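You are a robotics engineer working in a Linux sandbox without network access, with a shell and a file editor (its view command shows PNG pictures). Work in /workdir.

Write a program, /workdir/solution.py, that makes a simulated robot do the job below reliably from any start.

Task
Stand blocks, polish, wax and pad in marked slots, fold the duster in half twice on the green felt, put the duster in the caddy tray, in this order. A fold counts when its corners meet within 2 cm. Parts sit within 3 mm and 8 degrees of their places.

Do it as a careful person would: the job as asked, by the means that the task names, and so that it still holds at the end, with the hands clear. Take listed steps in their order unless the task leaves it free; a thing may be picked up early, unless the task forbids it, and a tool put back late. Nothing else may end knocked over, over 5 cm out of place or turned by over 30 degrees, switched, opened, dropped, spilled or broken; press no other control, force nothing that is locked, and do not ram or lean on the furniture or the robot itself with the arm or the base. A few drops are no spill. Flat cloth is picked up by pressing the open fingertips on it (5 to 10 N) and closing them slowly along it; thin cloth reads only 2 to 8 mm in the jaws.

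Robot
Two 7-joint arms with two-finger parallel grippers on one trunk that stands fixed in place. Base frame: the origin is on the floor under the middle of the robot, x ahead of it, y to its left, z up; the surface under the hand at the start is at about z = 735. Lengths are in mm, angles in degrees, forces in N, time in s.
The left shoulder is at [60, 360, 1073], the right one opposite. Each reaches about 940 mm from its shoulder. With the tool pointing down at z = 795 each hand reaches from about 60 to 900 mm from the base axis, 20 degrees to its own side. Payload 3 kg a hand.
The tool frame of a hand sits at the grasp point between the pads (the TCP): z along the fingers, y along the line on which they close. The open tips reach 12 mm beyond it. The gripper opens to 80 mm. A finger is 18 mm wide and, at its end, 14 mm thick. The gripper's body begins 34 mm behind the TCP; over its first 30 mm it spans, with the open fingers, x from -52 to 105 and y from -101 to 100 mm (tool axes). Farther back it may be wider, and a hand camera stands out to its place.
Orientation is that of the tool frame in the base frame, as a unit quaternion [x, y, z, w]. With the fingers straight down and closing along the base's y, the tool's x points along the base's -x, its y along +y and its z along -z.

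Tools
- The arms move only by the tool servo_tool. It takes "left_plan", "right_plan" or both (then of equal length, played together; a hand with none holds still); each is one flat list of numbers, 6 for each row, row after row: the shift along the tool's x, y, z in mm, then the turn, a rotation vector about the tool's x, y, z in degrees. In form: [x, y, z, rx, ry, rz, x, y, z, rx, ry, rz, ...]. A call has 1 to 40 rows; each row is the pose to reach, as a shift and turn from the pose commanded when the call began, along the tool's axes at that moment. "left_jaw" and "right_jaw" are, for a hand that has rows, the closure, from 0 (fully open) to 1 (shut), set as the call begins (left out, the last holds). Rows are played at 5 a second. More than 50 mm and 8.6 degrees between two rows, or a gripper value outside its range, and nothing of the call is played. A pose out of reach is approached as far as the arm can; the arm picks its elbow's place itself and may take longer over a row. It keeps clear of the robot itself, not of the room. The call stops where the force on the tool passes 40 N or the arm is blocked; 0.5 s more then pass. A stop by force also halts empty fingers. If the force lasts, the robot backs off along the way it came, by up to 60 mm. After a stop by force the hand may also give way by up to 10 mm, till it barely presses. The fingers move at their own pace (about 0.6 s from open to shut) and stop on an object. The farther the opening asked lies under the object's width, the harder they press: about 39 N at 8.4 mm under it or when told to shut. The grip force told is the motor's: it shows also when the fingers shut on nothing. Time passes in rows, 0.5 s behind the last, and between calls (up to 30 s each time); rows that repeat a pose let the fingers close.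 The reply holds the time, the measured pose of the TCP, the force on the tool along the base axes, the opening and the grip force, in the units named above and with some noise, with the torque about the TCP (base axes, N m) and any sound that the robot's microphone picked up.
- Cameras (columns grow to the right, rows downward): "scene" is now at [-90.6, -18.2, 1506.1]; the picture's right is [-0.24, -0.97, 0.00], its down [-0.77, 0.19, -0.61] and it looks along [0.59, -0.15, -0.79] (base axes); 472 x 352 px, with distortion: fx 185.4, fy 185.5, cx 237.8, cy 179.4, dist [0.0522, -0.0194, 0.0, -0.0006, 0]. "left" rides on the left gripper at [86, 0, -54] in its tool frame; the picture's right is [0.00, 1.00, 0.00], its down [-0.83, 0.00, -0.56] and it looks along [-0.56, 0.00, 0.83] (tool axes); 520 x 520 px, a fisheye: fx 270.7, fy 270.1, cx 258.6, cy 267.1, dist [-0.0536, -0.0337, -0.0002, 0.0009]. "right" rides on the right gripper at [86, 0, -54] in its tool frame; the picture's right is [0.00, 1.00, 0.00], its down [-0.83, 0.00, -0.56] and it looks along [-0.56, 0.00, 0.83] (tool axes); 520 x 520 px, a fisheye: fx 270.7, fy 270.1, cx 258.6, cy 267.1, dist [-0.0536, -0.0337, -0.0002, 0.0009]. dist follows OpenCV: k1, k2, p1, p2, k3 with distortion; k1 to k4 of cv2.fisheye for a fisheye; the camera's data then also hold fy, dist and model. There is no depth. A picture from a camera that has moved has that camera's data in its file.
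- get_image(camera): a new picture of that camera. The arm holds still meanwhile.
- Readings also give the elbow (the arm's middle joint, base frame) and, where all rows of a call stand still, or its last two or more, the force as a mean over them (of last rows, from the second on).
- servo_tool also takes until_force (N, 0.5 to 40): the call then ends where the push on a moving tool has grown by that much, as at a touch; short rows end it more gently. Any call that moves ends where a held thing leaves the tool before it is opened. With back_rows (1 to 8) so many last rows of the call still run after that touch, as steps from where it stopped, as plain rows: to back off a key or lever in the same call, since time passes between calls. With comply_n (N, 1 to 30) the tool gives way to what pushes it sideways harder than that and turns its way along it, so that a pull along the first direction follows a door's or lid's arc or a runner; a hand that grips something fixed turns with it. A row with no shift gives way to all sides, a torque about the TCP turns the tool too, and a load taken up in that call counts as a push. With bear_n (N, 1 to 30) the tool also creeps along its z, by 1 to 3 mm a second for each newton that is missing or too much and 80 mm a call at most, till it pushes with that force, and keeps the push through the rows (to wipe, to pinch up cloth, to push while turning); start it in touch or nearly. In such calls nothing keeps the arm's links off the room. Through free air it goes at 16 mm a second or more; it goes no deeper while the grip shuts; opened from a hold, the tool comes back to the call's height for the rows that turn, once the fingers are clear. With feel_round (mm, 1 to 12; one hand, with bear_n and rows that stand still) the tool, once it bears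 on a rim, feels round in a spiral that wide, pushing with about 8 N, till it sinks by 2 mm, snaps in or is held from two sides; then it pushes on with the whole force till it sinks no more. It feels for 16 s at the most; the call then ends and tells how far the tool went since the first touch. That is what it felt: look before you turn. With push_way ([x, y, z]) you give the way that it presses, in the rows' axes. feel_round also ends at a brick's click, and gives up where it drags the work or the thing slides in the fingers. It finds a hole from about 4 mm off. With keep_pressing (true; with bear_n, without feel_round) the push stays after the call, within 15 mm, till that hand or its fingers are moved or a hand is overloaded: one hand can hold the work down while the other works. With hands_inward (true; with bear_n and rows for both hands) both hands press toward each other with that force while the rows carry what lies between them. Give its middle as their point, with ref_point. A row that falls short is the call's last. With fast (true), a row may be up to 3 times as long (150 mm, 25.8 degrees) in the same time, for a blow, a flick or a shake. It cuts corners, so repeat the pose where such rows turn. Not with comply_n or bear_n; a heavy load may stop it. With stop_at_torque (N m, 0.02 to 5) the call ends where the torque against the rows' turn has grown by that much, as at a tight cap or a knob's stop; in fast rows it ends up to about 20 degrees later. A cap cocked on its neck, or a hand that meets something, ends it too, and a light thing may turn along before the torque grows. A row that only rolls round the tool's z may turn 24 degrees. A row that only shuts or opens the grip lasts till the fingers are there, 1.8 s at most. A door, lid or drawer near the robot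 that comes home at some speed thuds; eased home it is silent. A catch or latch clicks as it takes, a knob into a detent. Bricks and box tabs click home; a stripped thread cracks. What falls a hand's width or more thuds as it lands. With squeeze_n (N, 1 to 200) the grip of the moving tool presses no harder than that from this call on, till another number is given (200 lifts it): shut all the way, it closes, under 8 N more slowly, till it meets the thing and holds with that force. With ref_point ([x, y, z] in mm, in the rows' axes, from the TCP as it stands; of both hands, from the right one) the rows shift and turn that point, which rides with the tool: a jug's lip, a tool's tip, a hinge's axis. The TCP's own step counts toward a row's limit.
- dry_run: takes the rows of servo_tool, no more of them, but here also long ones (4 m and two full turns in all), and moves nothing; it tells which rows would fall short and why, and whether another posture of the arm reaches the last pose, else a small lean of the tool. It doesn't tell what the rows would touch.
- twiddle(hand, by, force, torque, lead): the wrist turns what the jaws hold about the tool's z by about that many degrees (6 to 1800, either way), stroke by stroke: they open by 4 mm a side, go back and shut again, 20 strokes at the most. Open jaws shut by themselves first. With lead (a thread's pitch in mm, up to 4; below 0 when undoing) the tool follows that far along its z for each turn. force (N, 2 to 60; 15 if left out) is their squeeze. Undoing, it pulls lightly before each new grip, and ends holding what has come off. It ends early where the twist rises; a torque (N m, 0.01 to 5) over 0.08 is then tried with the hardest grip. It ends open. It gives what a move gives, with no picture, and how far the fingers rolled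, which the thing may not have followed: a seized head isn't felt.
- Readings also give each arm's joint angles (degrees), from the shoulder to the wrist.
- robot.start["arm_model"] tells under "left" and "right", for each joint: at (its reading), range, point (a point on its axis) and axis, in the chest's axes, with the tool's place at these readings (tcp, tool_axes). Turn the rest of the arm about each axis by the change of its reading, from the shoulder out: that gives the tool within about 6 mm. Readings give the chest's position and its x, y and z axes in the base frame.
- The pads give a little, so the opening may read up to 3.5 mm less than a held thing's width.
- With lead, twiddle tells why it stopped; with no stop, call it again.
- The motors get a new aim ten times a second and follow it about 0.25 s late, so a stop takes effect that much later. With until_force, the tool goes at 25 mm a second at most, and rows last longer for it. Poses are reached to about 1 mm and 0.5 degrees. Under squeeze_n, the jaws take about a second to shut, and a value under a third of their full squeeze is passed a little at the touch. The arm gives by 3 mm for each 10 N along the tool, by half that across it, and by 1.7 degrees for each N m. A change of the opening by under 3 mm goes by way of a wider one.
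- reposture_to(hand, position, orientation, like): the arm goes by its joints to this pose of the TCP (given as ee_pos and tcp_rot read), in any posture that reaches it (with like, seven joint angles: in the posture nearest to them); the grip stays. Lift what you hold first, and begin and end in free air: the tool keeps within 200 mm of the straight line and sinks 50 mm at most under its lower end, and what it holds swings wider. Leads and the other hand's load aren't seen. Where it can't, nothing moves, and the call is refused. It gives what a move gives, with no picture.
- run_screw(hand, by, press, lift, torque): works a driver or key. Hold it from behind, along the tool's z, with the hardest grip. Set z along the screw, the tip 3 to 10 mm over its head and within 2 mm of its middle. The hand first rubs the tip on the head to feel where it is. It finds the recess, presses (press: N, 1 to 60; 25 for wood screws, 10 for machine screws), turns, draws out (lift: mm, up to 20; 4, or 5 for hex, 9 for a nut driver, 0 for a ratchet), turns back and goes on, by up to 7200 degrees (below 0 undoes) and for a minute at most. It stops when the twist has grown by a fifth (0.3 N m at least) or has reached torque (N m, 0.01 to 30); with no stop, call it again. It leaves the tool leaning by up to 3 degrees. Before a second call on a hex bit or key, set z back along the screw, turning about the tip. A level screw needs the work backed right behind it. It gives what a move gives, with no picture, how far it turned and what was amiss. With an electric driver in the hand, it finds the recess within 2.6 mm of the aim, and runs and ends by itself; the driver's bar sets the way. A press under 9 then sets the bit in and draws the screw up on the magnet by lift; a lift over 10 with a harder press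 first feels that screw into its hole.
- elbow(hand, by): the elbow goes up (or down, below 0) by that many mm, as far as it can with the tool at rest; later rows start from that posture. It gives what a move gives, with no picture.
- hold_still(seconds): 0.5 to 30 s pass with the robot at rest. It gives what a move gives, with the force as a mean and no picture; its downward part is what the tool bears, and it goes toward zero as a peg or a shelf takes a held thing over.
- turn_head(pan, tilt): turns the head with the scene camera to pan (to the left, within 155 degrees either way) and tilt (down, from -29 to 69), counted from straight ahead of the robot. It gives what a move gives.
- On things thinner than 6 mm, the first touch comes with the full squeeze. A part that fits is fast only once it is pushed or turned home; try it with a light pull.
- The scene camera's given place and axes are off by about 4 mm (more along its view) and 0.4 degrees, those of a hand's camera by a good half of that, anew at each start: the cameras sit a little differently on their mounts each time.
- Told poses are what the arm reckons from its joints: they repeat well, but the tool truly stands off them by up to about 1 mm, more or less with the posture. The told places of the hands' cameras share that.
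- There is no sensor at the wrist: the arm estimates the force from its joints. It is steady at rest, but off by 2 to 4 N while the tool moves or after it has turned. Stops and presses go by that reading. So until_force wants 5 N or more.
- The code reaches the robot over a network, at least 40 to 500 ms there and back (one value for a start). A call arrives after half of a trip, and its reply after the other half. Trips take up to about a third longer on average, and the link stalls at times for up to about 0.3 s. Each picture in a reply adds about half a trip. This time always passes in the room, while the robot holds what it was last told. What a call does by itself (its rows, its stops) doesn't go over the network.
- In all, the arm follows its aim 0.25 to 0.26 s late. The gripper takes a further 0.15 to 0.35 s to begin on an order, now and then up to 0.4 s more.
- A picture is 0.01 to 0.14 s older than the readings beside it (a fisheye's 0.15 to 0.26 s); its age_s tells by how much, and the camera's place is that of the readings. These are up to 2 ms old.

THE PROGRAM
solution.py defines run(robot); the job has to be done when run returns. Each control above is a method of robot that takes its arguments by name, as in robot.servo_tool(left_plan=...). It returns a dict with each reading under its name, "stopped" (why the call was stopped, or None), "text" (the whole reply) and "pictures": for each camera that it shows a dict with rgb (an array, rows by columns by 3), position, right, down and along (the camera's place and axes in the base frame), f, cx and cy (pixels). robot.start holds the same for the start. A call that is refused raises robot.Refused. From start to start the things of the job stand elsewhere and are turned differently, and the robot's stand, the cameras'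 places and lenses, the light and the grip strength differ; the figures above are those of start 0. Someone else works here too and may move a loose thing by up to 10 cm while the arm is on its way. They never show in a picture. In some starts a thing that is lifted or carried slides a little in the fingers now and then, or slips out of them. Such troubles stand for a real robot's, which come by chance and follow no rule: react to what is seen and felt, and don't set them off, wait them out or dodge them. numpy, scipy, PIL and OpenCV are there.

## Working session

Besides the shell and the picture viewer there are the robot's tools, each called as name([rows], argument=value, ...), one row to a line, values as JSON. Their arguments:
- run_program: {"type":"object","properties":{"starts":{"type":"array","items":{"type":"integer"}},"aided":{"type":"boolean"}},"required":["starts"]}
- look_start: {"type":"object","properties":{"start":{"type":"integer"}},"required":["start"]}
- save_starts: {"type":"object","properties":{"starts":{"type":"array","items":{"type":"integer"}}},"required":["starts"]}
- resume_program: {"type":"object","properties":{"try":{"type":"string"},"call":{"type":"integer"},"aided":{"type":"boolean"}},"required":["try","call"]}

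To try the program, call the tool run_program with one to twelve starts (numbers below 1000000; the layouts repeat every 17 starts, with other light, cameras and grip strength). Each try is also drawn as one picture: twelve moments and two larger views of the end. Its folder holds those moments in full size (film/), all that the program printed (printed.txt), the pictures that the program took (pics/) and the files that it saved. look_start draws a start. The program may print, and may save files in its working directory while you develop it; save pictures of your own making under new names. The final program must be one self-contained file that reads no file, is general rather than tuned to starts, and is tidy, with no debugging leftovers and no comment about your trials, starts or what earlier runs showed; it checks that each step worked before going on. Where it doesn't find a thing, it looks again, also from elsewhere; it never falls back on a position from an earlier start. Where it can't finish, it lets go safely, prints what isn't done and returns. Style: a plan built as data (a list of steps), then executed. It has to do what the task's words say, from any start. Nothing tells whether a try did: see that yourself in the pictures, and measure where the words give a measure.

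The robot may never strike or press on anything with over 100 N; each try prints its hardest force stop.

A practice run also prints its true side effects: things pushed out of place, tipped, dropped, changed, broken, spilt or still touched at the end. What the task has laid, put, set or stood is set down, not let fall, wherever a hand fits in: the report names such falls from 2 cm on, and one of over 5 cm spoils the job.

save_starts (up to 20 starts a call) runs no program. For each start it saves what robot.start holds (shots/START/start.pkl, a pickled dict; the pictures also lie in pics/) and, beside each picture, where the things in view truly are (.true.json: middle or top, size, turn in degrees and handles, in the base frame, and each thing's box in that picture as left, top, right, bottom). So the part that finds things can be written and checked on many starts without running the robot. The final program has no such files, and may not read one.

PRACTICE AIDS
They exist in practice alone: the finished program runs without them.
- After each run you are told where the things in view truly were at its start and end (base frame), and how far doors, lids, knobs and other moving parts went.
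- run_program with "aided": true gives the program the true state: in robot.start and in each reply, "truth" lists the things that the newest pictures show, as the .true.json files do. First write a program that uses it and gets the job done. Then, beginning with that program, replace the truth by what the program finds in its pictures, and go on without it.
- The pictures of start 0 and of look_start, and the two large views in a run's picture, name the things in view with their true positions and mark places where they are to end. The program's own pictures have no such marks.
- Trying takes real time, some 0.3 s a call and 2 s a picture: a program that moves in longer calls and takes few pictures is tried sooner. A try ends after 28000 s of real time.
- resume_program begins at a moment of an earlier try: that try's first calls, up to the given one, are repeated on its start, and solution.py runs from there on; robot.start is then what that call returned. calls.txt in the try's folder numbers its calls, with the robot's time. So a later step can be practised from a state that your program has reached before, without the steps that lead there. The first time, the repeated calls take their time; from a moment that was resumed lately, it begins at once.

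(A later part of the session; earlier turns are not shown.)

```bash
cd /workdir/dev; cat src/60_outline.py src/65_duster.py; echo ------; cat x_c.py; echo -----; cat x_fold.py; echo -----; cat x_e.py; echo ----; cat dbg.py; cat show.sh
```

```text
# ---------------------------------------------------------------- seeing the duster

DUSTER_SIDE = 290.0


def fit_line(points):
    """A point and the direction, from the first towards the last, of the line that most of the points lie on."""
    weights = np.ones(len(points))
    for scale in (12.0, 6.0, 3.0, 2.0, 2.0):
        middle = np.average(points, 0, weights)
        along = np.linalg.svd((points - middle) * np.sqrt(weights)[:, None], full_matrices=False)[2][0]
        weights = 1 / (1 + ((points - middle) @ across(along) / scale) ** 2) ** 2
    return middle, along * np.sign(along @ (points[-1] - points[0]))


def crossing(first, second):
    (start, along), (other, other_along) = first, second
    return start + along * ((other - start) @ across(other_along)) / (along @ across(other_along) + 1e-9)


@dataclass
class Corner:
    tip: np.ndarray
    inward: np.ndarray
    angle: float
    sharpness: float  # 1 where two straight edges meet in a point

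    @property
    def likeness(self):
        """How much it looks like one of the cloth's own corners, from 0 to 1."""
        return self.sharpness * ramp(self.angle, 135, 100) * ramp(self.angle, -10, 80)

    def inside(self, depth):
        return self.tip + self.inward * depth


class Outline:
    """The duster's outline on the table, from pictures taken above it."""
    CELL = 2.0

    def __init__(self, views, spots, hidden_by=()):
        self.origin = spots[0, 0, :2]
        yellow, warmth = np.full((2, *spots.shape[:2]), np.inf)
        for view in views:
            pixels = view.project(spots)
            unseen = np.where(sample(view.clear_of(hidden_by), pixels) > 0.9, 0.0, np.inf)
            yellow = np.minimum(yellow, sample(view.colour("yellow"), pixels) + unseen)
            warmth = np.minimum(warmth, sample(view.rgb @ np.float32((1, 0, -1)), pixels) + unseen)
        seen = np.isfinite(yellow)
        self.warmth = np.where(seen, warmth, 0.0).astype(np.float32)
        patches, _ = ndimage.label(ndimage.binary_opening(seen & (yellow > 0.5)))
        self.mask = ndimage.binary_fill_holes(patches == 1 + np.bincount(patches.ravel(), minlength=2)[1:].argmax())
        self.points = spots[self.mask][:, :2]
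        self.share = len(self.points) * (self.CELL / DUSTER_SIDE) ** 2
        self.is_whole = self.share > 0.1 and (ndimage.binary_dilation(self.mask, iterations=2) & ~seen).sum() < 25

    @cached_property
    def rim(self):
        """Points round the outline, anticlockwise and 2 mm apart, where the colour is halfway to the ground's."""
        def evened(ring):
            ring = ndimage.gaussian_filter1d(ring, 1.0, axis=0, mode="wrap")
            along = np.r_[0.0, np.cumsum(norm(np.diff(ring, axis=0)))]
            return np.column_stack([np.interp(np.arange(0, along[-1], 2.0), along, values) for values in ring.T])

        contours, _ = cv2.findContours(self.mask.astype(np.uint8), cv2.RETR_EXTERNAL, cv2.CHAIN_APPROX_NONE)
        rim = evened(self.origin + contours[0][:, 0, ::-1] * self.CELL)
        inward = across(unit(np.roll(rim, -3, 0) - np.roll(rim, 3, 0)))
        cuts = self.read(self.warmth, rim[:, None] + np.arange(-5.5, 6.0)[:, None] * inward[:, None])
        ground, cloth = cuts[:, :1], cuts[:, -1:]
        shifts = np.where(cloth[:, 0] > ground[:, 0] + 20, 6.0 - ramp(cuts, ground, cloth + 1e-3).sum(1), 0.0)
        return evened(rim + shifts[:, None] * inward)

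    def read(self, plan, points):
        return sample(plan, ((np.asarray(points)[..., :2] - self.origin) / self.CELL)[..., ::-1])

    @cached_property
    def depths(self):
        inside, outside = (ndimage.distance_transform_edt(mask) for mask in (self.mask, ~self.mask))
        return ((inside - outside) * self.CELL).astype(np.float32)

    def depth(self, points):
        """How far inside the outline the points lie; below 0 outside it."""
        return self.read(self.depths, points)

    def corner_at(self, index):
        edges = [fit_line(np.take(self.rim, index + side * np.arange(4, 24), 0, mode="wrap")) for side in (1, -1)]
        (_, ahead), (_, behind) = edges
        angle, point = (heading(behind) - heading(ahead)) % 360, crossing(*edges)
        blunt = norm(point - self.rim[index]) * np.sin(np.radians(angle / 2))
        return Corner(point if blunt < 4.0 else self.rim[index], way(heading(ahead) + angle / 2), angle, ramp(blunt, 11, 3))

    @cached_property
    def corners(self):
        def angles(reach):
            ahead, behind = (np.roll(self.rim, side * reach, 0) - self.rim for side in (-1, 1))
            return np.degrees(np.arctan2((across(ahead) * behind).sum(1), (ahead * behind).sum(1))) % 360

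        blunt = (angles(7) + angles(20)) / 2
        tips = (blunt == ndimage.minimum_filter1d(blunt, 25, mode="wrap")) & (blunt < 148)
        return [self.corner_at(index) for index in np.flatnonzero(tips)]

    def quad(self, facing):
        """The four corners that span the largest area, anticlockwise from the side that looks most towards facing."""
        def area(corners):
            tips = np.array([corner.tip for corner in corners])
            return (across(tips) * np.roll(tips, -1, 0)).sum()

        corners = max(itertools.combinations_with_replacement(self.corners, 4), key=area)
        first = max(range(4), key=lambda i: across(unit(corners[i].tip - corners[i - 3].tip)) @ way(facing))
        return corners[first:] + corners[:first]

    def on_rim(self, point):
        """The point, moved square to the outline till it lies on it."""
        nearest = norm(self.rim - point).argmin()
        middle, along = fit_line(np.take(self.rim, nearest + np.arange(-14, 15), 0, mode="wrap"))
        return middle + along * ((point - middle) @ along)
# ---------------------------------------------------------------- handling the duster

def hand_pair(middle, z, gap, axis=-90.0, pitches=(0.0, 0.0)):
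    """Both tools back to back on a line that runs from the left one towards axis, their jaws closing across it."""
    return {hand: tool_pose(at(middle[:2] - SIDE[hand] * gap / 2 * way(axis), z), axis + 90 - 90 * SIDE[hand], pitch)
            for hand, pitch in zip(HANDS, pitches)}


class Folder:
    """Spreads the duster on the felt, folds it and puts it away."""

    def __init__(self, arms, bench):
        self.arms, self.bench = arms, bench

    def spot(self, x, y):
        return self.bench.felt((x, y, 0.0))[:2]

    def outline(self, views):
        bench = self.bench
        spots = bench.ground(bench.felt.place[:2] + grid(np.arange(-300, 400, 2), np.arange(-520, 460, 2)))
        return Outline(views, spots + 2 * UP, bench.clouds().values())

    def view_from(self, hand, eye, pitch=12.0):
        self.arms.travel({hand: self.bench.felt @ camera_pose(eye, 0, pitch)}, FULLY_OPEN)
        return self.arms.look(hand)

    def look(self):
        """The duster's outline, seen from further places while it isn't seen whole."""
        views = []
        for hand, eye in (("right", (-10, 20, 340)), ("left", (150, 230, 330)), ("right", (20, -260, 330))):
            self.arms.travel({OTHER[hand]: tool_pose((420, 470 * SIDE[OTHER[hand]] - 80, TABLE_Z + 250))})
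            views.append(self.view_from(hand, eye))
            outline = self.outline(views)
            if outline.is_whole and norm(outline.points.mean(0) - self.spot(*eye[:2])) < 200:
                break
        if outline.share < 0.1:
            raise StepFailed("the duster is nowhere to be seen")
        return outline

    def holds(self, hand):
        return 1.1 < self.arms.opening(hand) < 16.0

    def carry(self, tools, step):
        """Moves hands that hold the cloth. Tells whether they all still do."""
        for _ in range(4):
            stopped = self.arms.move(tools, step)
            if not stopped or not all(map(self.holds, tools)):
                break
        return not stopped and all(map(self.holds, tools))

    def hovering(self, tool, gap):
        """The tool's pose with the fingertips that far over the ground."""
        tips = tool(np.array([(x, y, TIP) for x in (-9, 9) for y in (-14, 14)]))
        return tool.shifted((gap + (self.bench.ground(tips) - tips)[:, 2].max()) * UP)

    def pinch(self, tools, opening):
        """Presses the open fingertips on the cloth and closes them bit by bit. Tells whether all hands hold it."""
        arms = self.arms
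        arms.travel({hand: tool.at_height(TRAVEL_Z) for hand, tool in tools.items()}, opening)
        arms.move({hand: self.hovering(tool, 30.0) for hand, tool in tools.items()}, 30.0, squeeze_n=200)
        arms.move({hand: self.hovering(tool, 6.0) for hand, tool in tools.items()}, 12.0)
        arms.grip(tools, None, 4, bear_n=6.0)
        for width in opening - np.array([8.0, 15.0, 22.0]):
            arms.grip(tools, width, bear_n=6.0)
        _see(self, 'crest')
        arms.move({hand: arms.pose(hand).shifted(5.0 * UP) for hand in tools})
        for width in (5.0, 0.0):
            arms.grip(tools, width)
        _see(self, 'shut')
        return all(map(self.holds, tools))

    def release(self, hands, onward=(0.0, 0.0)):
        arms = self.arms
        arms.grip(hands, 20.0, squeeze_n=200)
        aside = {hand: arms.pose(hand).shifted(at(onward, 19.0)) for hand in hands}
        arms.follow({hand: line(arms.pose(hand), tool, 8.0) + line(tool, tool.at_height(TRAVEL_Z), 25.0)
                     for hand, tool in aside.items()})

    def hands_line(self):
        """The middle between the hands, how far they are apart and the heading from the left to the right one."""
        left, right = (self.arms.pose(hand).place for hand in HANDS)
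        return (left + right) / 2, norm(right - left), heading(right - left)

    def tauten(self, widest, pitches=(0.0, 0.0)):
        """Draws the hands apart till the cloth pulls on them."""
        middle, _, axis = self.hands_line()
        self.arms.move(hand_pair(middle, middle[2], widest, axis, pitches), 2.5, until_force=5.0)
        gap = self.hands_line()[1] - 5.0
        self.arms.move(hand_pair(middle, middle[2], gap, axis, pitches))
        return gap

    def lay(self, tools_at, drop):
        """Lays hanging cloth down by drawing it along. tools_at(distance, z) gives the poses that far on."""
        return all(self.carry(tools_at(distance, FELT_Z + height), step)
                   for distance, height, step in ((0, drop + 12, 15), (70, drop - 37, 10), (drop + 35, 19, 12)))

    def draw_out(self, outline):
        """Lifts the duster by a corner with the left hand and lays it across the felt, still holding it."""
        corner = max((c for c in outline.corners if in_reach("left", tool_pose(at(c.inside(40), TABLE_Z)))),
                     key=lambda c: c.likeness - c.tip[0] / 300)
        self.arms.make_room_for("left")
        if not self.pinch({"left": tool_pose(at(corner.inside(38), 0.0), wrap(heading(corner.inward), 180))}, 38.0):
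            return False

        def tools_at(distance, z):
            return {"left": tool_pose(at(self.spot(-50, distance - 60), z), -90.0)}

        self.arms.move({"left": self.arms.pose("left").at_height(FELT_Z + 200)}, 20.0)
        self.arms.move(tools_at(0, FELT_Z + 410), 25.0)
        self.lay(tools_at, 375.0)
        return self.holds("left")

    def next_corner(self, outline, held):
        """The likeliest of the cloth's own corners, best one that shares an edge with the held one."""
        def merit(corner):
            distance = norm(corner.tip - held)
            edge = outline.depth(np.linspace(corner.tip, held, 20)[:12])
            return (corner.likeness + ramp(abs(edge).mean(), 35, 15) * ramp(abs(distance - 270), 60, 25)
                    + 2 * ramp(distance, 120, 240) + distance / 600)

        return max(outline.corners, key=merit)

    def stretch_out(self, hand, corner):
        """Takes a second corner, lifts the cloth taut between both hands and lays it down on the felt."""
        arms, place = self.arms, corner.inside(42.0)
        towards = heading(arms.pose(OTHER[hand]).place[:2] - place)
        if not self.pinch({hand: tool_pose(at(place, 0.0), towards)}, 40.0):
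            return False
        middle, gap, axis = self.hands_line()
        arms.move(hand_pair(middle, FELT_Z + 150, gap, axis), 15.0)
        arms.move(hand_pair(self.spot(-140, 25), FELT_Z + 310, gap), 20.0)
        gap = self.tauten(370.0)
        self.lay(lambda distance, z: hand_pair(self.spot(distance - 140, 25), z, gap), 270.0)
        return True

    def spread(self):
        outline, holder = self.look(), None
        for _ in range(4):
            if holder is None:
                holder = "left" if self.draw_out(outline) else None
                if not holder:
                    self.release(["left"])
            else:
                if self.stretch_out(OTHER[holder], self.next_corner(outline, self.arms.pose(holder).place[:2])):
                    holder = OTHER[holder]
                self.release([OTHER[holder]], (30, 0))
            outline = self.outline([self.view_from(OTHER[holder], (-70, 25 - 70 * SIDE[holder], 330), 18)]) if holder else self.look()
            if outline.share > 0.75:
                break
        self.release([holder], (30, 0))
------
# cloth experiment helpers
def D(): return _S['truth']['duster']
def OC(): return np.array(D()['own_corners'],float)
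def dl(tag):
    if 'duster' not in _S['truth']: return
    d=D(); c=OC(); _log(tag,'open',d['lies_open'],'top',d['top_z'],str(c.astype(int).tolist()).replace(' ',''),' '.join('%d%d:%d'%(j,i,norm(c[i]-c[j])) for i in range(4) for j in range(i)))
def F(arms,h): return np.array(arms.readings[h+'_contact_force'])
def jaws(arms,hs=HANDS): return [(arms.opening(h),arms.readings[h+'_grip_force']) for h in hs]
def setup(robot,felt=(514,-106)):
    arms=Arms(robot); b=Bench(arms); _S['arms']=arms
    b.felt=Pose(at(felt,FELT_Z),np.eye(3)); b.caddy=Pose(at(np.add(felt,(28,-330)),Caddy.TOP_Z),np.eye(3))
    b.slots=dict(zip([p.name for p in PARTS],Caddy.SLOTS+[h for h,_ in Caddy.HOLES])); b.poses={p:b.seat(p) for p in PARTS}
    arms.mount_error["right"]=np.array([3.552, 0.589, -1.928, -0.099, 0.0, 0.281])
    return arms,b,Folder(arms,b)
_flook=Folder.outline
def overview(self,*a,**k):
    o=_flook(self,*a,**k); dl('look %.2f'%o.share); o.share>.1 and _log('  ',' '.join('(%d,%d)a%d/%.1f'%(*c.tip,c.angle,c.likeness) for c in o.corners)); return o
Folder.outline=overview
def _t2(name,after):
    f=getattr(Folder,name)
    def g(self,*a,**k):
        r=f(self,*a,**k); _log(name,_fmt(r),after(self,*a)); return r
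    setattr(Folder,name,g)
_t2('pinch',lambda s,t,*a:(jaws(s.arms,t),[s.arms.pose(h).place.round() for h in t]))
_t2('tauten',lambda s,*a:(jaws(s.arms),[F(s.arms,h) for h in HANDS]))
_t2('lay',lambda s,*a:jaws(s.arms))

def _see(f,t):
    if _S.get('see'): f.arms.look(_S['see']); dl(t); _log('    ',jaws(f.arms),[float(f.arms.pose(h).place[2]) for h in HANDS])
def sweep(f,tools,inward,opening=42,bear=6):
    "tools: poses at which the jaws end up shut"
    arms=f.arms; back=lambda t,w: t.shifted(at(inward,0)*-w/2)
    arms.travel({h:back(t,opening).at_height(TRAVEL_Z) for h,t in tools.items()},opening)
    arms.move({h:f.hovering(back(t,opening),30) for h,t in tools.items()},30,squeeze_n=200)
    arms.move({h:f.hovering(back(t,opening),6) for h,t in tools.items()},12); arms.grip(tools,None,4,bear_n=bear)
    for w in (31,24,17,11,5,0):
        arms.follow({h:[back(t,w).at_height(arms.pose(h).place[2])]*2 for h,t in tools.items()},w,bear_n=bear)
        if w in (17,): _see(f,w)
    arms.grip(tools,0); _see(f,'shut')
    _log('sweep',jaws(arms,tools),[arms.pose(h).place for h in tools]); return all(map(f.holds,tools))
def rolled(tool,outward,by):
    tip=Pose(np.array([0,0,TIP]),np.eye(3)); return (tool@tip).nudged(np.r_[0,0,0,at(across(outward),0)*by])@tip.inverse
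-----
def fold1(f,opening=44):
    arms=f.arms; o=f.look(); q=o.quad(180)
    a,b=(o.on_rim(n.tip+unit(m.tip-n.tip)*DUSTER_SIDE/2) for n,m in ((q[0],q[3]),(q[1],q[2])))
    gap=norm(b-a)-17; mid=(a+b)/2+4*unit(b-a); ax=heading(b-a)
    if not f.pinch(hand_pair(mid,0,gap,ax),opening): return False
    gap+=4
    if not f.carry(hand_pair(f.spot(-105,25),FELT_Z+185,gap),15): return
    arms.look('left'); dl('hung'); _log(jaws(arms),[F(arms,h) for h in HANDS])
    f.lay(lambda d,z: hand_pair(f.spot(d-105,25),z,gap),145); f.release(HANDS,(35,0)); return True
def fold2(f,opening=44,P=(0,-26)):
    arms=f.arms; o=f.look(); q=o.quad(180)
    a=o.on_rim((q[0].tip+q[1].tip)/2); b=o.on_rim((q[2].tip+q[3].tip)/2); u=unit(b-a); a=a+5*u; b=b-11*u
    gap=norm(b-a); mid=(a+b)/2; ax=heading(u); _log(a,b); _S['see']='left'
    if not f.pinch(hand_pair(mid,0,gap,ax,P),opening): return False
    gap+=3; s=across(u)
    if not f.carry(hand_pair(mid-s*50,FELT_Z+175,gap,ax,P),15): return
    arms.look('left'); dl('hung'); _log(jaws(arms),[F(arms,h) for h in HANDS])
    f.lay(lambda d,z: hand_pair(mid+s*(d-105),z,gap,ax,P),145); f.release(HANDS,35*s); return True
def run(robot):
    arms,b,f=setup(robot)
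    fold1(f) and fold2(f) and f.look()
-----
def run(robot):
    arms,b,f=setup(robot); a=np.array([453,-74.8]); b=np.array([601,-76.]); u=unit(b-a)
    _S['see']='right'
    A=tool_pose(at(a+29*u,0),heading(u)+90)
    if not sweep(f,{'right':A},u): return
    arms.move({'right':rolled(A.at_height(756),-u,16)})
    _S['see']='left'
    if not f.pinch({'left':tool_pose(at(b-10*u,0),heading(-u),-28)},44): return
    mid,gap,ax=f.hands_line(); base=Pose(at(mid,FELT_Z+15),spin(ax))
    rel={h:(base.inverse@arms.pose(h)).shifted((-SIDE[h]*1.5,0,0)) for h in HANDS}
    T=lambda p,z,ax: {h:Pose(at(p,z),spin(ax))@r for h,r in rel.items()}
    if not f.carry(T(mid,FELT_Z+170,ax+30),15): return
    if not f.carry(T(f.spot(-105,25),FELT_Z+175,-90),15): return
    arms.look('left'); arms.look('right'); dl('hung'); _log(jaws(arms),[F(arms,h) for h in HANDS])
    f.lay(lambda d,z: T(f.spot(d-105,25),z,-90),145); dl('laid'); f.release(HANDS,(35,0)); f.look()
----

# ---- development only
import pickle as _pk, time as _tm, sys as _sys
np.set_printoptions(suppress=True, precision=1, linewidth=200)
_T0 = _tm.time(); _S = dict(n=0, calls=0, truth={}, arms=None)
def _log(*a):
    print('[%d %.0fs w%.0f]' % (_S['calls'], _S['arms'].readings['time'] if _S['arms'] else 0, _tm.time() - _T0), *a, file=_LOG); _LOG.flush()
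_LOG = open('log.txt', 'w')
def _note(rep):
    _S['calls'] += 1
    for t in rep.get('truth') or []: _S['truth'][t['name']] = t
def _look(self, camera):
    rep = self.robot.get_image(camera=camera); _note(rep); _S['arms'] = self
    who = _sys._getframe(1).f_code.co_name
    d = {k: v for k, v in self.readings.items() if k not in ('pictures', 'arm_model', 'text')}; d.update(rep)
    if camera in HANDS: d['fix'] = self.mount_error[camera]
    _pk.dump(d, open('p%03d_%s_%s.pkl' % (_S['calls'], camera, who.strip('<>')), 'wb'))
    return self.view(camera, rep)
Arms.look = _look
def _servo(self, **order):
    rep = self.robot.servo_tool(**order); _note(rep); _S['arms'] = self
    self.readings.update(rep)
    extra = [l for l in rep['text'].split('\n') if any(w in l for w in ('sound', 'heard', 'short', 'felt', 'slid')) and not l.startswith('stopped')]
    if rep['stopped'] or extra:
        hs = [h for h in HANDS if h + '_plan' in order]
        _log('   stop:', (rep['stopped'] or '').split('; the commanded')[0].replace('the force on the tool changed by as much as was asked', 'touch').replace('the held thing left the tool','LEFT').replace('stopped in ',''), [e[:200] for e in extra], *['%s %.1f/%.0fN' % (self.pose(h).place.round(), self.opening(h), self.readings[h+'_grip_force']) for h in hs])
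    return rep['stopped']
Arms.servo = _servo
def _fmt(v):
    if isinstance(v, Part): return v.name
    if isinstance(v, Pose): return 'P(%s %s)' % (v.place, turn_vector(v.axes))
    if isinstance(v, Grasp): i = v.hold.inverse; return 'G(%s w%.0f %s foot %s up %s)' % (v.hand, v.width, v.final, i.place, np.degrees(i.axes[:2, 2]))
    if isinstance(v, View): return 'V'
    if isinstance(v, (tuple, list)): return '(' + ', '.join(map(_fmt, v[:8])) + ')'
    if isinstance(v, dict): return '{' + ', '.join('%s: %s' % (_fmt(a), _fmt(b)) for a, b in v.items()) + '}'
    if isinstance(v, np.ndarray): return str(v).replace('\n', '') if v.size < 14 else 'arr'
    if isinstance(v, float): return '%.2f' % v
    return str(v)[:200]
def _tr(part):
    t = next((t for n, t in _S['truth'].items() if part.name.split()[0] in n.split() and 'foot_top_z' in t), None)
    return t and 'TRUE %s yaw %s tilt %s' % (t['centre'], t['yaw'], t['tilt'])
def _trace(cls, name, after=None):
    f = getattr(cls, name)
    def g(self, *a, **k):
        r = f(self, *a, **k)
        if name == 'unwind': _S['calls'] += 1
        _log(name, _fmt(a), '->', _fmt(r), after(self, *a) if after else '')
        return r
    setattr(cls, name, g)
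_pp = lambda s, p, *a: '%s %s' % (_fmt(s.poses.get(p)), _tr(p))
_trace(Arms, 'unwind', lambda s, h: s.readings[h + '_joint angles'])
_trace(Bench, 'measure_caddy', lambda s: _fmt((s.felt, s.caddy, s.arms.mount_error['right'])))
for _n in ('search', 'recheck', 'check_seated', 'tell_ends'): _trace(Bench, _n, _pp)
_trace(Bench, 'survey')
_trace(Bench, 'track_caddy', lambda s, *a: _fmt(s.caddy))
for _n in ('pick', 'measure_hold', 'try_slot', 'set_aside', 'carry'): _trace(Stander, _n, lambda s, p, *a: _tr(p))

#!/bin/bash
# show.sh RUN [px] [cols]: log + montage
cd /workdir/runs/$1*; date +%T; cut -c1-220 log.txt | grep -v "touch \[\]\|)a[0-9]" | sed -E 's/ [0-9]+s w[0-9]+\]/]/; s/array//g'
python3 - "${2:-340}" "${3:-4}" "${HALF:-190}" p*.pkl <<'P'
import sys; sys.path.insert(0,'/workdir/dev')
from lib import *
px,cols,half=map(int,sys.argv[1:4]); save('/tmp/m.png',tile([thumb(f,px,half) for f in sys.argv[4:]],cols))
P
tail -1 calls.txt
```

```bash
cd /workdir/dev; cat src/50_bench.py src/55_stand.py
```

```text
# ---------------------------------------------------------------- what is where

FOUND, SURE = 0.25, 0.42  # the likeness from which a part counts as seen, and as seen for certain


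class Relief:
    """The heights of all that stands on the table, on a grid of spots."""
    CELL = 4.0

    def __init__(self, spots, clouds):
        self.origin, self.ground, self.top = spots[0, 0, :2], spots[..., 2], spots[..., 2].copy()
        for cloud in clouds:
            np.maximum.at(self.top, self.cells(cloud), cloud[:, 2])

    def cells(self, points, every=1):
        cells = np.clip((points[..., :2] - self.origin) / self.CELL + 0.5, 0, np.subtract(self.top.shape, 1))
        return tuple(np.moveaxis(cells.astype(int) // every, -1, 0))

    def widened(self, margin):
        return cv2.dilate(self.top, cv2.getStructuringElement(cv2.MORPH_ELLIPSE, (2 * int(margin / self.CELL) + 1,) * 2))

    def depth_within(self, points):
        """How far inside the hull of the points each spot lies."""
        mask = np.zeros(self.top.shape, np.uint8)
        cv2.fillConvexPoly(mask, cv2.convexHull(np.column_stack(self.cells(points)[::-1]).astype(np.int32)), 1)
        return ndimage.distance_transform_edt(mask) * self.CELL

    def route(self, start, end, step, floor, pits):
        """Points, a step apart, of a short way within the hull of the floor that keeps off tall things and pits."""
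        inside = self.depth_within(np.vstack([floor[:, :2], start[:2] + 45 * way(np.arange(0, 360, 45))]))
        cost = (1 + 5 * ramp(inside, 60, 0) + 50 * (inside == 0) + 4 * sum(self.depth_within(pit) > 0 for pit in pits)
                + sum(self.widened(margin) - self.ground for margin in (20, 32, 44, 56)) / 30)[::3, ::3]
        moves = list(itertools.product((-1, 0, 1), repeat=2))
        left = np.full(cost.shape, np.inf)
        left[self.cells(end, 3)] = 0.0
        for _ in range(sum(cost.shape)):
            left[1:-1, 1:-1] = np.min([np.roll(left, m, (0, 1)) + cost * np.hypot(*m) for m in moves], 0)[1:-1, 1:-1]
        cells = [np.array(self.cells(start, 3))]
        while 0 < left[tuple(cells[-1])] < np.inf:
            cells.append(min(cells[-1] + moves, key=lambda cell: left[tuple(cell)]))
        points = np.vstack([start[:2], self.origin + (np.array(cells)[1:-1] * 3 + 1) * self.CELL, end[:2]])
        for _ in range(4):
            points[1:-1] = (points[:-2] + points[1:-1] + points[2:]) / 3
        along = np.r_[0.0, np.cumsum(norm(np.diff(points, axis=0)))]
        marks = np.linspace(0, along[-1], int(along[-1] / step) + 2)
        return np.column_stack([np.interp(marks, along, coordinate) for coordinate in points.T])


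class Bench:
    """Where the felt, the caddy and the parts are, as last seen."""

    def __init__(self, arms):
        self.arms = arms
        self.felt = self.caddy = None
        self.slots = {}
        self.poses = {}
        self.unseen = set()
        self.ends_known = set()
        self.duster = np.zeros((0, 3))

    def find_furniture(self):
        """Finds the felt and the caddy, and measures the right camera's mounting against the caddy."""
        arms = self.arms
        views = [arms.view(camera, arms.robot.start) for camera in arms.robot.start["pictures"]]
        for x, y in ((None, None), (330, 330), (480, 200), (380, 520)):
            if x:
                arms.travel({hand: camera_pose((x, y * SIDE[hand], TABLE_Z + 430), 0, 15) for hand in HANDS})
                views = [arms.look(camera) for camera in ("scene", *HANDS)]
            self.felt, self.caddy = find_felt(views), Caddy.find(views)
            if self.felt and self.caddy and self.measure_caddy():
                return
        raise StepFailed("the felt and the caddy were not both found")

    def measure_caddy(self):
        arms = self.arms
        arms.make_room_for("right")
        views = [self.view_from("right", self.caddy, eye, yaw, pitch) for eye, yaw, pitch in
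                 (((-130, 0, 190), 0, 20), ((-80, 70, 160), -70, 0), ((-80, -70, 160), 80, 0))]
        pose, mount_error, support = Caddy.calibrate(views, Caddy.find(views) or self.caddy)
        if support < 0.6:
            return False
        self.caddy, arms.mount_error["right"] = pose, mount_error
        self.slots = Caddy.read_labels(views, pose, PARTS)
        return True

    def view_from(self, hand, frame, eye, yaw=0.0, pitch=15.0):
        """A picture from a place given in a frame on the table."""
        self.arms.travel({hand: frame @ camera_pose(eye, yaw, pitch)}, FULLY_OPEN)
        return self.arms.look(hand)

    def ground(self, points):
        """The points, brought to the height of what lies under them: table, felt, caddy or tray."""
        on_felt, on_caddy = (frame.inverse(at(points, 0.0))[..., :2] for frame in (self.felt, self.caddy))
        return at(points, np.select(
            [(abs(on_caddy - Caddy.TRAY[:2]) < Caddy.TRAY_SIZE / 2).all(-1), (abs(on_caddy) < Caddy.SIZE / 2).all(-1),
             (abs(on_felt) < FELT_SIDE / 2).all(-1)], [Caddy.TOP_Z + Caddy.TRAY[2], Caddy.TOP_Z, FELT_Z], TABLE_Z))

    def spots(self, middle, half_x, half_y):
        return self.ground(middle[:2] + grid(np.arange(-half_x, half_x, 4), np.arange(-half_y, half_y, 4)))

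    def seat(self, part):
        """The pose of the part when it stands in its slot."""
        return self.caddy @ Pose(at(self.slots[part.name], -Caddy.SLOT_DEPTH), np.eye(3))

    def is_seated(self, part):
        pose = self.poses.get(part)
        return bool(pose) and pose.tilt < 6 and norm(pose.place - self.seat(part).place) < 5.0

    def clouds(self, but=None):
        return {part: pose(part.skin) for part, pose in self.poses.items() if part is not but}

    def relief(self):
        spots = self.spots(self.felt.place, 420, 640)
        tray = self.caddy(at(Caddy.TRAY[:2] + grid(*(np.arange(-half, half, 3) for half in Caddy.TRAY_SIZE / 2)), 0.0))
        return Relief(spots, [*self.clouds().values(), self.duster + 30 * UP, tray.reshape(-1, 3)])

    def route(self, relief, start, end, step):
        floor = np.vstack([self.felt(rectangle_edges(0.0, FELT_SIDE)[:, :3]),
                           self.caddy(rectangle_edges(0.0, Caddy.SIZE)[:, :3])])
        pits = [self.caddy(at(middle + 32 * way(np.arange(0, 360, 45)), 0.0)) for middle in self.slots.values()]
        return relief.route(start, end, step, floor, pits)

    def fits(self, hand, tool, opening):
        """Whether the hand can be there: within reach, off the ground, and with the wrist over the table."""
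        if not in_reach(hand, tool) or self.felt.inverse(tool((0, 0, -310)))[0] > 320:
            return False
        points = tool(hand_points(opening))
        return (points - self.ground(points))[:, 2].min() > 2.0

    def clear_for(self, view, part, place):
        """Where the picture isn't taken up by other parts that are nearer than the place."""
        far = norm((place - view.eye.place)[:2])
        return view.clear_of(cloud for cloud in self.clouds(but=part).values()
                             if norm((cloud.mean(0) - view.eye.place)[:2]) < far and norm(cloud.mean(0) - place) < 150)

    def survey(self):
        """Looks over the table for all loose parts, from further places while one isn't seen."""
        rounds = [[("left", (-150, 290, 290)), ("left", (20, 220, 290)), ("right", (-90, 40, 280))],
                  [("right", (-110, -300, 290)), ("right", (10, -130, 260))],
                  [("right", (40, 100, 210)), ("left", (-180, 170, 210)), ("left", (-30, 360, 210))]]
        missing = [part for part in PARTS if not self.is_seated(part)]
        spots, views = self.spots(self.felt.place, 360, 520), []
        for part in missing:
            self.poses.pop(part, None)
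        for stations in rounds:
            for hand, eye in stations:
                self.arms.make_room_for(hand)
                views.append(self.view_from(hand, self.felt, eye))
            for rests, part in itertools.product((1, None), missing):
                if part not in self.poses:
                    self.search(part, views, spots, rests, 0.5 if rests else FOUND if stations is rounds[-1] else SURE)
            self.unseen = set(PARTS) - set(self.poses)
            if not self.unseen:
                break
        self.duster = duster_cloud(views, spots, self.clouds().values())

    def search(self, part, views, spots, rests=None, enough=SURE):
        """Looks for a part in the pictures and notes its pose. With rests=1, only for one that is upright."""
        pose, score = part.search(views, [view.clear for view in views], spots, part.rests[:rests])
        clears = [self.clear_for(view, part, pose.place) for view in views]
        score = max(score, part.agreement(views, clears, pose))
        if not rests and 0.1 < score < 0.5:
            leaning, leaning_score = part.lean(views, clears, pose)
            if leaning_score > 1.25 * score and abs(wrap(leaning.tilt, 90)) > 6:
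                pose, score = leaning, leaning_score
        crowded = any(norm((cloud - pose(part.skin).mean(0))).min() < 8 for cloud in self.clouds(but=part).values())
        if score > enough and not crowded:
            self.poses[part] = pose
            self.ends_known.discard(part)

    def tell_ends(self, block):
        """Looks at an end of a fallen block, to learn which of the two is its printed top."""
        pose = self.poses[block]
        ways = [pose, pose @ Pose(block.height * UP, turn((0, 180, 0)))]
        looks = [(hand, camera_pose(at(way_up(150 * UP), TRAVEL_Z + 65), yaw, 12.0), i)
                 for hand in HANDS for i, way_up in enumerate(ways)
                 for yaw in heading(-way_up.axes[:, 2]) + np.array([-50, 0, 50])]
        hand, tool, i = min(looks, key=lambda look: 1000 * (not in_reach(*look[:2])) + abs(stretch(*look[:2]) - 480)
                            + abs(yaw_of(*look[:2])))
        self.arms.make_room_for(hand)
        self.arms.travel({hand: tool}, FULLY_OPEN)
        view = self.arms.look(hand)
        seen, _ = block.fit([view], [self.clear_for(view, block, pose.place)], ways[i], (5, 5, 0, 0, 0, 6))
        self.poses[block] = ways[i if block.shows_print(view, seen) else 1 - i]
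        self.ends_known.add(block)

    def recheck(self, part, view):
        """Corrects a loose part's pose from a close picture, or forgets it if the part is not about there."""
        pose = self.poses.pop(part)
        clears = [self.clear_for(view, part, pose.place)]
        pose, _ = part.fit([view], clears, pose, (5, 5, 0, 0, 0, 6), reaches=(12, 8, 5, 3))
        pose, support = part.fit([view], clears, pose, (2, 2, 0.5, 1, 1, 2), reaches=(4, 2.5))
        if support > 0.5 and part.agreement([view], clears, pose) > FOUND:
            self.poses[part] = pose
        else:
            self.search(part, [view], self.spots(pose.place, 130, 130))

    def recheck_around(self, target, view):
        """Rechecks a part and those of its loose neighbours that the picture shows well."""
        middle = self.poses[target].place
        for part, pose in list(self.poses.items()):
            near = norm(pose.place - middle) < 130 and not self.is_seated(part)
            if part is target or near and sample(self.clear_for(view, part, pose.place),
                                                 view.project(pose(part.skin))).mean() > 0.9:
                self.recheck(part, view)

    def track_caddy(self, view, held=()):
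        """Corrects the caddy's pose, and that of the parts in it, from a picture. Tells whether it was seen."""
        seated = [part for part in PARTS if self.is_seated(part)]
        hidden_by = [cloud[cloud[:, 2] > Caddy.TOP_Z - 4] for part, cloud in self.clouds().items() if part in seated]
        pose, support = Caddy.track(view, self.caddy, [*hidden_by, *held])
        if support < 0.6:
            pose, support = Caddy.track(view, Caddy.find([view]) or self.caddy, held)
            support *= 1 + 0.07 * len(seated)
        if support < 0.6:
            return False
        self.caddy = pose
        self.poses.update({part: self.seat(part) for part in seated})
        return True

    def check_seated(self, part, view):
        """Looks whether the part stands at the bottom of its slot, and notes it if so."""
        self.poses[part] = self.seat(part)
        self.track_caddy(view)
        seat = self.poses.pop(part)
        sunk = view.silhouette(seat(part.skin[part.skin[:, 2] > Caddy.SLOT_DEPTH + 3]))
        clears = [self.clear_for(view, part, seat.place) * cv2.dilate(sunk, np.ones((9, 9), np.uint8))]
        pose, _ = part.fit([view], clears, seat, (1, 1, 3, 1, 1, 1))
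        if norm(pose.place - seat.place) < 4.0 and part.agreement([view], clears, pose) > FOUND:
            self.poses[part] = seat


def duster_cloud(views, spots, parts):
    """Points of the duster: where all pictures that see a point show yellow, away from the parts."""
    points = at(spots[::2, ::2].reshape(-1, 3), TABLE_Z + 12)
    for view in views:
        pixels = view.project(points)
        points = points[sample(view.colour("yellow"), pixels) + 0.5 > sample(view.clear, pixels)]
    points = points[sum(sample(view.clear, view.project(points)) for view in views) > 1.5]
    for cloud in parts:
        points = points[norm((points - cloud.mean(0))[:, :2]) > 28]
    return np.vstack([points, points + 25 * UP])
# ---------------------------------------------------------------- standing the parts in the caddy

@dataclass
class Grasp:
    hand: str
    hold: Pose      # the tool in the part's frame
    width: float
    final: bool     # whether the part can go into its slot held like this

    @property
    def opening(self):
        return self.width + 14.0


class Stander:
    """Stands parts in their slots. Only the right hand reaches those; other grasps bring a part to the felt first."""

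    def __init__(self, arms, bench):
        self.arms, self.bench = arms, bench
        self.misses = []

    def stand(self, parts):
        """Stands the parts in their slots, the handiest first."""
        bench = self.bench
        for _ in range(8 + 5 * len(parts)):
            loose = [part for part in parts if not bench.is_seated(part)]
            unplaced = set(PARTS) - set(bench.poses)
            if not loose:
                return
            if unplaced.issuperset(loose) or unplaced - bench.unseen:
                bench.survey()
                for part in bench.unseen.intersection(loose):
                    self.look_into_slot(part)
                if not any(part in bench.poses for part in loose):
                    raise StepFailed(f"the {loose[0].name} is nowhere to be seen")
                continue
            for block in set(BLOCKS).intersection(bench.poses) - bench.ends_known:
                if bench.poses[block].tilt > 45:
                    bench.tell_ends(block)
            part, grasp = self.next_move([part for part in loose if part in bench.poses])
            if self.pick(part, grasp):
                if part in loose and grasp.final:
                    self.insert(part, grasp)
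                else:
                    self.set_aside(part, grasp)
        loose = [part.name for part in parts if not bench.is_seated(part)]
        if loose:
            raise StepFailed(f"the {loose[0]} would not go into its slot")

    def next_move(self, wanted):
        """A wanted part and a grasp for it or, where all are hemmed in, a neighbour to take out of the way."""
        bench = self.bench
        rated = [(merit - 0.03 * bench.slots[part.name][1], part, grasp)
                 for part in wanted for merit, grasp in self.grasps(part)]
        for part, pose in ({} if rated else bench.poses).items():
            distance = min(norm(pose.place - bench.poses[other].place) for other in wanted)
            if distance < 170 and not bench.is_seated(part):
                rated += [(merit - 0.3 * distance, part, grasp) for merit, grasp in self.grasps(part)]
        if not rated:
            raise StepFailed(f"no hand can get at the {wanted[0].name}")
        return max(rated, key=lambda move: move[0])[1:]

    def grasps(self, part):
        """The ways to take the part as it stands or lies, each with its merit."""
        bench, pose = self.bench, self.bench.poses[part]
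        others = np.vstack([np.zeros((0, 3)), *bench.clouds(but=part).values()])
        slants = {0: 0} if pose.tilt < 15 else {0: 0, -38: -3, -46: -2, 54: -5, -90: -25, 90: -25}
        for yaw, (slant, bonus) in itertools.product(range(0, 360, 90 if part in BLOCKS else 10), slants.items()):
            width = part.SIZE[0] if part in BLOCKS and yaw % 180 else part.width
            hold = tool_pose(part.grip_height * UP, yaw)
            if slant:
                # A fallen part is taken above its middle, so that the fingertips stay off the table.
                upwards = np.sign(slant) * way(yaw) * (9.0 if part in BLOCKS else 2.0)
                hold = tool_pose(at(upwards, part.grip_height - 1), yaw, slant)
            tool = self.levelled(pose) @ hold
            for hand in HANDS if tool.tilt > 122 else ():
                grasp = Grasp(hand, hold, width, hand == "right" and width == part.width and not slant)
                room = hand_clearance(tool, grasp.opening, others)
                if room > 3.0 and bench.fits(hand, tool, grasp.opening) and in_reach(hand, tool.at_height(TRAVEL_Z)):
                    twist = abs(yaw_of(hand, tool) - (90.0 if part not in BLOCKS and hand == "right" else 0.0))
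                    missed = sum(hand == other and norm(tool.place - miss.place) < 15
                                 and norm(turn_vector(tool.axes.T @ miss.axes)) < 25 for other, miss in self.misses)
                    yield (min(room, 14) + 0.5 * min(hand_clearance(tool, grasp.opening, bench.duster), 12)
                           + 9 * grasp.final + bonus - 0.012 * twist - 15 * missed
                           - 0.1 * max(330 - stretch(hand, tool), 0)), grasp

    @staticmethod
    def levelled(pose):
        """The pose with a slight tilt taken out: a part that rests on a level surface has none."""
        nearest = pose.axes.T[abs(pose.axes[2]).argmax()]
        error = np.degrees(np.cross(nearest * np.sign(nearest[2]), UP))
        middle = Pose(40 * UP, np.eye(3))
        return (pose @ middle).nudged(np.r_[0, 0, 0, error]) @ middle.inverse if norm(error) < 4 else pose

    def pick(self, part, grasp):
        """Looks at the part from close above, then takes it. Tells whether the hand holds it."""
        arms, bench, hand = self.arms, self.bench, grasp.hand
        arms.make_room_for(hand)
        planned = self.levelled(bench.poses[part]) @ grasp.hold
        self.misses.append((hand, planned))
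        if not arms.travel({hand: planned.at_height(TRAVEL_Z)}, grasp.opening):
            return False
        known = set(bench.poses)
        bench.recheck_around(part, arms.look(hand))
        if set(bench.poses) != known:
            return False
        pose = self.levelled(bench.poses[part])
        tool = pose @ grasp.hold
        others = np.vstack([np.zeros((0, 3)), *bench.clouds(but=part).values()])
        if (norm(tool.place - planned.place) > 12 or norm(turn_vector(tool.axes.T @ planned.axes)) > 15
                or hand_clearance(tool, grasp.opening, others) < 2.0):
            return False
        del bench.poses[part]
        way_out = UP - tool.axes[2, 1] * tool.axes[:, 1]
        above = tool.shifted(way_out / way_out[2] * (pose(part.skin)[:, 2].max() + TIP + 12 - tool.place[2]))
        arms.move({hand: above.at_height(TRAVEL_Z - 5)})
        if not arms.follow({hand: line(arms.pose(hand), above, 5.0) + line(above, tool, 5.0)}, until_force=8.0):
            arms.grip([hand], 0.0, squeeze_n=part.squeeze)
            if abs(arms.opening(hand) - grasp.width + 1) < 3.5:
                grasp.hold = pose.inverse @ arms.pose(hand)
                self.misses.pop()
                return True
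            arms.grip([hand], max(grasp.opening, arms.opening(hand) + 10))
        arms.move({hand: above.at_height(TRAVEL_Z)}, 20.0)
        return False

    def is_holding(self, grasp):
        return abs(self.arms.opening(grasp.hand) - grasp.width + 1) < 5.0

    def carry(self, part, grasp, goal):
        """Takes the held part over the goal (a pose of the tool), low and round things. Tells if it's still held."""
        arms, hand, relief = self.arms, grasp.hand, self.bench.relief()
        start = arms.pose(hand)
        turning = [start, *swing(hand, start, goal)]
        route = [Pose(place, np.eye(3)) for place in at(self.bench.route(relief, start.place, goal.place, 17.0), 0.0)]
        count = max(len(turning), len(route)) - 1
        path = [Pose(there.place, turned.axes) for there, turned in zip(*(arms.spread(p, count) for p in (route, turning)))]
        points = np.vstack([grasp.hold.inverse(part.skin), hand_points(grasp.width) - 10 * UP])
        tops = relief.widened(12.0)
        tops += np.where(tops > FELT_Z + 2, 22.0, 14.0)
        heights = np.array([(tops[relief.cells(pose(points))] - pose(points)[:, 2]).max() for pose in path])
        heights = ndimage.maximum_filter1d(heights, 3)
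        path = [pose.at_height((heights - 15.0 * abs(np.arange(count + 1) - i)).max()) for i, pose in enumerate(path)]
        stopped = arms.follow({hand: line(start, path[0], 17.0) + path[1:] + path[-1:]})
        if stopped and self.is_holding(grasp):
            arms.move({hand: arms.pose(hand).at_height(heights.max() + 20)}, 20.0)
            arms.move({hand: goal.at_height(heights.max() + 20)}, 20.0)
        if not self.is_holding(grasp):
            arms.let_go(hand)
            return False
        return True

    def measure_hold(self, part, grasp, view):
        """Corrects, from a picture, how the part sits in the jaws. Tells whether it was seen there."""
        def fitted(guess, sigma):
            pose, support = part.fit([view], [view.field], guess, sigma, view.tool.axes, (4, 3, 2.5),
                                     grasp.hold.place[2])
            return support * part.likeness([view], [view.field], pose)[0], pose

        fits = [fitted(view.tool @ grasp.hold.inverse, (1.5, 1, 0.5, 1, 2, 1.5))]
        if fits[0][0] < 0.7:
            shifts = at(grid(np.arange(-16, 17, 1.5), np.arange(-9, 25, 1.5)).reshape(-1, 2), 0.0)[:, (0, 2, 1)]
            shifts, leans = shifts @ view.tool.axes.T, np.arange(-24, 25, 3)
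            leaning = [view.tool @ Pose(np.zeros(3), turn((0, lean, 0))) @ grasp.hold.inverse for lean in leans]
            scores = np.array([part.likeness([view], [view.field], pose, shifts) for pose in leaning])
            for i in {len(leans) // 2, *np.argsort(-scores.max(1))[:4]}:
                merit, pose = fitted(leaning[i].shifted(shifts[scores[i].argmax()]), (2, 1, 2, 1, 3, 1.5))
                fits.append((merit * (0.82 - abs(leans[i]) / 120), pose))
        merit, pose = max(fits, key=lambda fit: fit[0])
        if merit > 0.12:
            # Distance along the line of sight is what a picture tells least well: small changes of it are dropped.
            sunk = view.tool.inverse(pose.place)[2] - grasp.hold.inverse.place[2]
            if abs(sunk) < 3.5:
                pose = pose.shifted(view.tool.axes @ (0.6, 0.0, -1.0) * sunk)
            grasp.hold = pose.inverse @ view.tool
        return merit > 0.12

    def tool_for(self, part, grasp, goal, yaw):
        """The tool's pose that brings the held part to the goal, with the part turned so as to come nearest to yaw."""
        off = wrap(yaw + 90.0 - heading((goal @ grasp.hold).axes[:, 1]))
        twist = off if isinstance(part, Round) else 180.0 * round(off / 180.0)
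        return goal @ Pose(np.zeros(3), spin(twist)) @ grasp.hold

    def over_slot(self, part, grasp, gap):
        """The tool's pose at which the part's foot is that far over the rim of its slot."""
        yaw = heading(self.bench.caddy.axes[:, 0]) + (90.0 if isinstance(part, Round) else 0.0)
        return self.tool_for(part, grasp, self.bench.seat(part), yaw).shifted((Caddy.SLOT_DEPTH + gap) * UP)

    def sight(self, part, grasp):
        """Measures the held part and the caddy in one picture. Tells whether both were seen."""
        view = self.arms.look(grasp.hand)
        return (self.measure_hold(part, grasp, view)
                and self.bench.track_caddy(view, [(view.tool @ grasp.hold.inverse)(part.skin)]))

    def insert(self, part, grasp):
        """Stands the held part in its slot or, failing that, on the felt."""
        arms, hand = self.arms, grasp.hand
        if not self.carry(part, grasp, self.over_slot(part, grasp, 0.0)):
            return
        for aside in ((0, 0), (0, 0), (1.0, 0.6), (-1.0, -0.6), (-0.7, 0.8), (0.7, -0.8)):
            if not self.line_up(part, grasp):
                break
            if self.try_slot(part, grasp, aside):
                arms.grip([hand], grasp.width + 8.0)
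                arms.move({hand: arms.pose(hand).shifted(14 * UP)})
                arms.grip([hand], grasp.width + 22.0)
                arms.move({hand: arms.pose(hand).at_height(TRAVEL_Z + 10)}, 20.0)
                self.bench.check_seated(part, arms.look(hand))
                return
            arms.move({hand: self.over_slot(part, grasp, 9.0)}, 15.0)
        if self.is_holding(grasp):
            self.set_aside(part, grasp)
        else:
            arms.let_go(hand)
            self.look_into_slot(part)

    def line_up(self, part, grasp):
        """Brings the held part close over its slot by sight. Tells whether that worked."""
        arms, hand = self.arms, grasp.hand
        for _ in range(5):
            if not self.is_holding(grasp):
                break
            if not self.sight(part, grasp):
                arms.move({hand: arms.pose(hand).at_height(min(arms.pose(hand).place[2] + 60, TABLE_Z + 270))}, 20.0)
                continue
            goal = self.over_slot(part, grasp, 9.0)
            off = goal.place - arms.pose(hand).place
            if norm(off[:2]) < 3.5 and abs(off[2]) < 16.0:
                return True
            if norm(off[:2]) < 8.0 or self.carry(part, grasp, goal):
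                arms.move({hand: goal}, 15.0)
        return False

    def try_slot(self, part, grasp, aside):
        """Lowers the part, a little aside of where its slot was seen if asked. Tells whether it went in."""
        arms, hand = self.arms, grasp.hand

        def depth():
            return self.over_slot(part, grasp, 0.0).place[2] - arms.pose(hand).place[2]

        def sunk_to(goal):
            return arms.pose(hand).shifted((depth() - goal) * UP)

        arms.trim(hand, self.over_slot(part, grasp, 2.5) @ Pose(at(aside, 0.0), np.eye(3)))
        entered, home = sunk_to(3.5), Caddy.SLOT_DEPTH + 4.0
        arms.follow({hand: line(arms.pose(hand), entered, 1.5) + line(entered, sunk_to(home), 3.0)}, until_force=7.0)
        for force in (10.0, 14.0):
            if 3.0 < depth() < Caddy.SLOT_DEPTH - 2.0:
                arms.touch(hand, sunk_to(home), force, 3.0)
        if abs(depth()) < 4.0:
            grasp.hold = grasp.hold.shifted(-depth() * UP)
        return depth() > Caddy.SLOT_DEPTH - 9.0 and self.is_holding(grasp)

    def look_into_slot(self, part):
        self.arms.make_room_for("right")
        slot = self.bench.seat(part)
        self.bench.check_seated(part, self.bench.view_from("right", slot, (-50, 0, 220), 0.0, 10.0))

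    def set_aside(self, part, grasp):
        """Stands the held part on a free spot of the felt; held from its side, it is laid there, top to the right."""
        arms, bench, hand = self.arms, self.bench, grasp.hand
        others = np.vstack([bench.duster, *bench.clouds().values(), bench.caddy.place])
        rests = [Pose(np.zeros(3), spin(yaw)) for yaw in range(-180, 180, 30)]
        if grasp.hold.tilt < 110:
            lying = tool_pose(np.zeros(3)) @ grasp.hold.inverse
            rests = [Pose(-lying(part.skin)[:, 2].min() * UP, spin(yaw - heading(lying.axes[:, 2]))) @ lying
                     for yaw in (-120, -90, -60, 90)]
        rated = []
        for spot in bench.felt(at(grid(np.arange(-120, 121, 30), np.arange(-90, 121, 30)).reshape(-1, 2), 0.0)):
            room = norm((others - spot)[:, :2]).min()
            for goal in (rest.shifted(spot) for rest in rests):
                tool, now = goal @ grasp.hold, arms.pose(hand)
                if 300 < stretch(hand, tool) < 660 and bench.fits(hand, tool, grasp.opening):
                    effort = abs(yaw_of(hand, tool) - yaw_of(hand, now)) + norm(spot - now.place)
                    rated.append((min(room, 110) + 4 * min(hand_clearance(tool, grasp.opening, others), 25)
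                                  - 0.05 * effort, goal))
        rated.sort(key=lambda pair: -pair[0])
        goal = next((goal for _, goal in rated[:200:8] if arms.can_reach(hand, goal @ grasp.hold)), None)
        if not goal:
            self.misses.append((hand, arms.pose(hand)))
        elif self.carry(part, grasp, goal @ grasp.hold):
            arms.move({hand: (goal @ grasp.hold).shifted(14 * UP)}, 15.0)
            if self.is_holding(grasp):
                bench.poses[part] = goal
        arms.let_go(hand)
```

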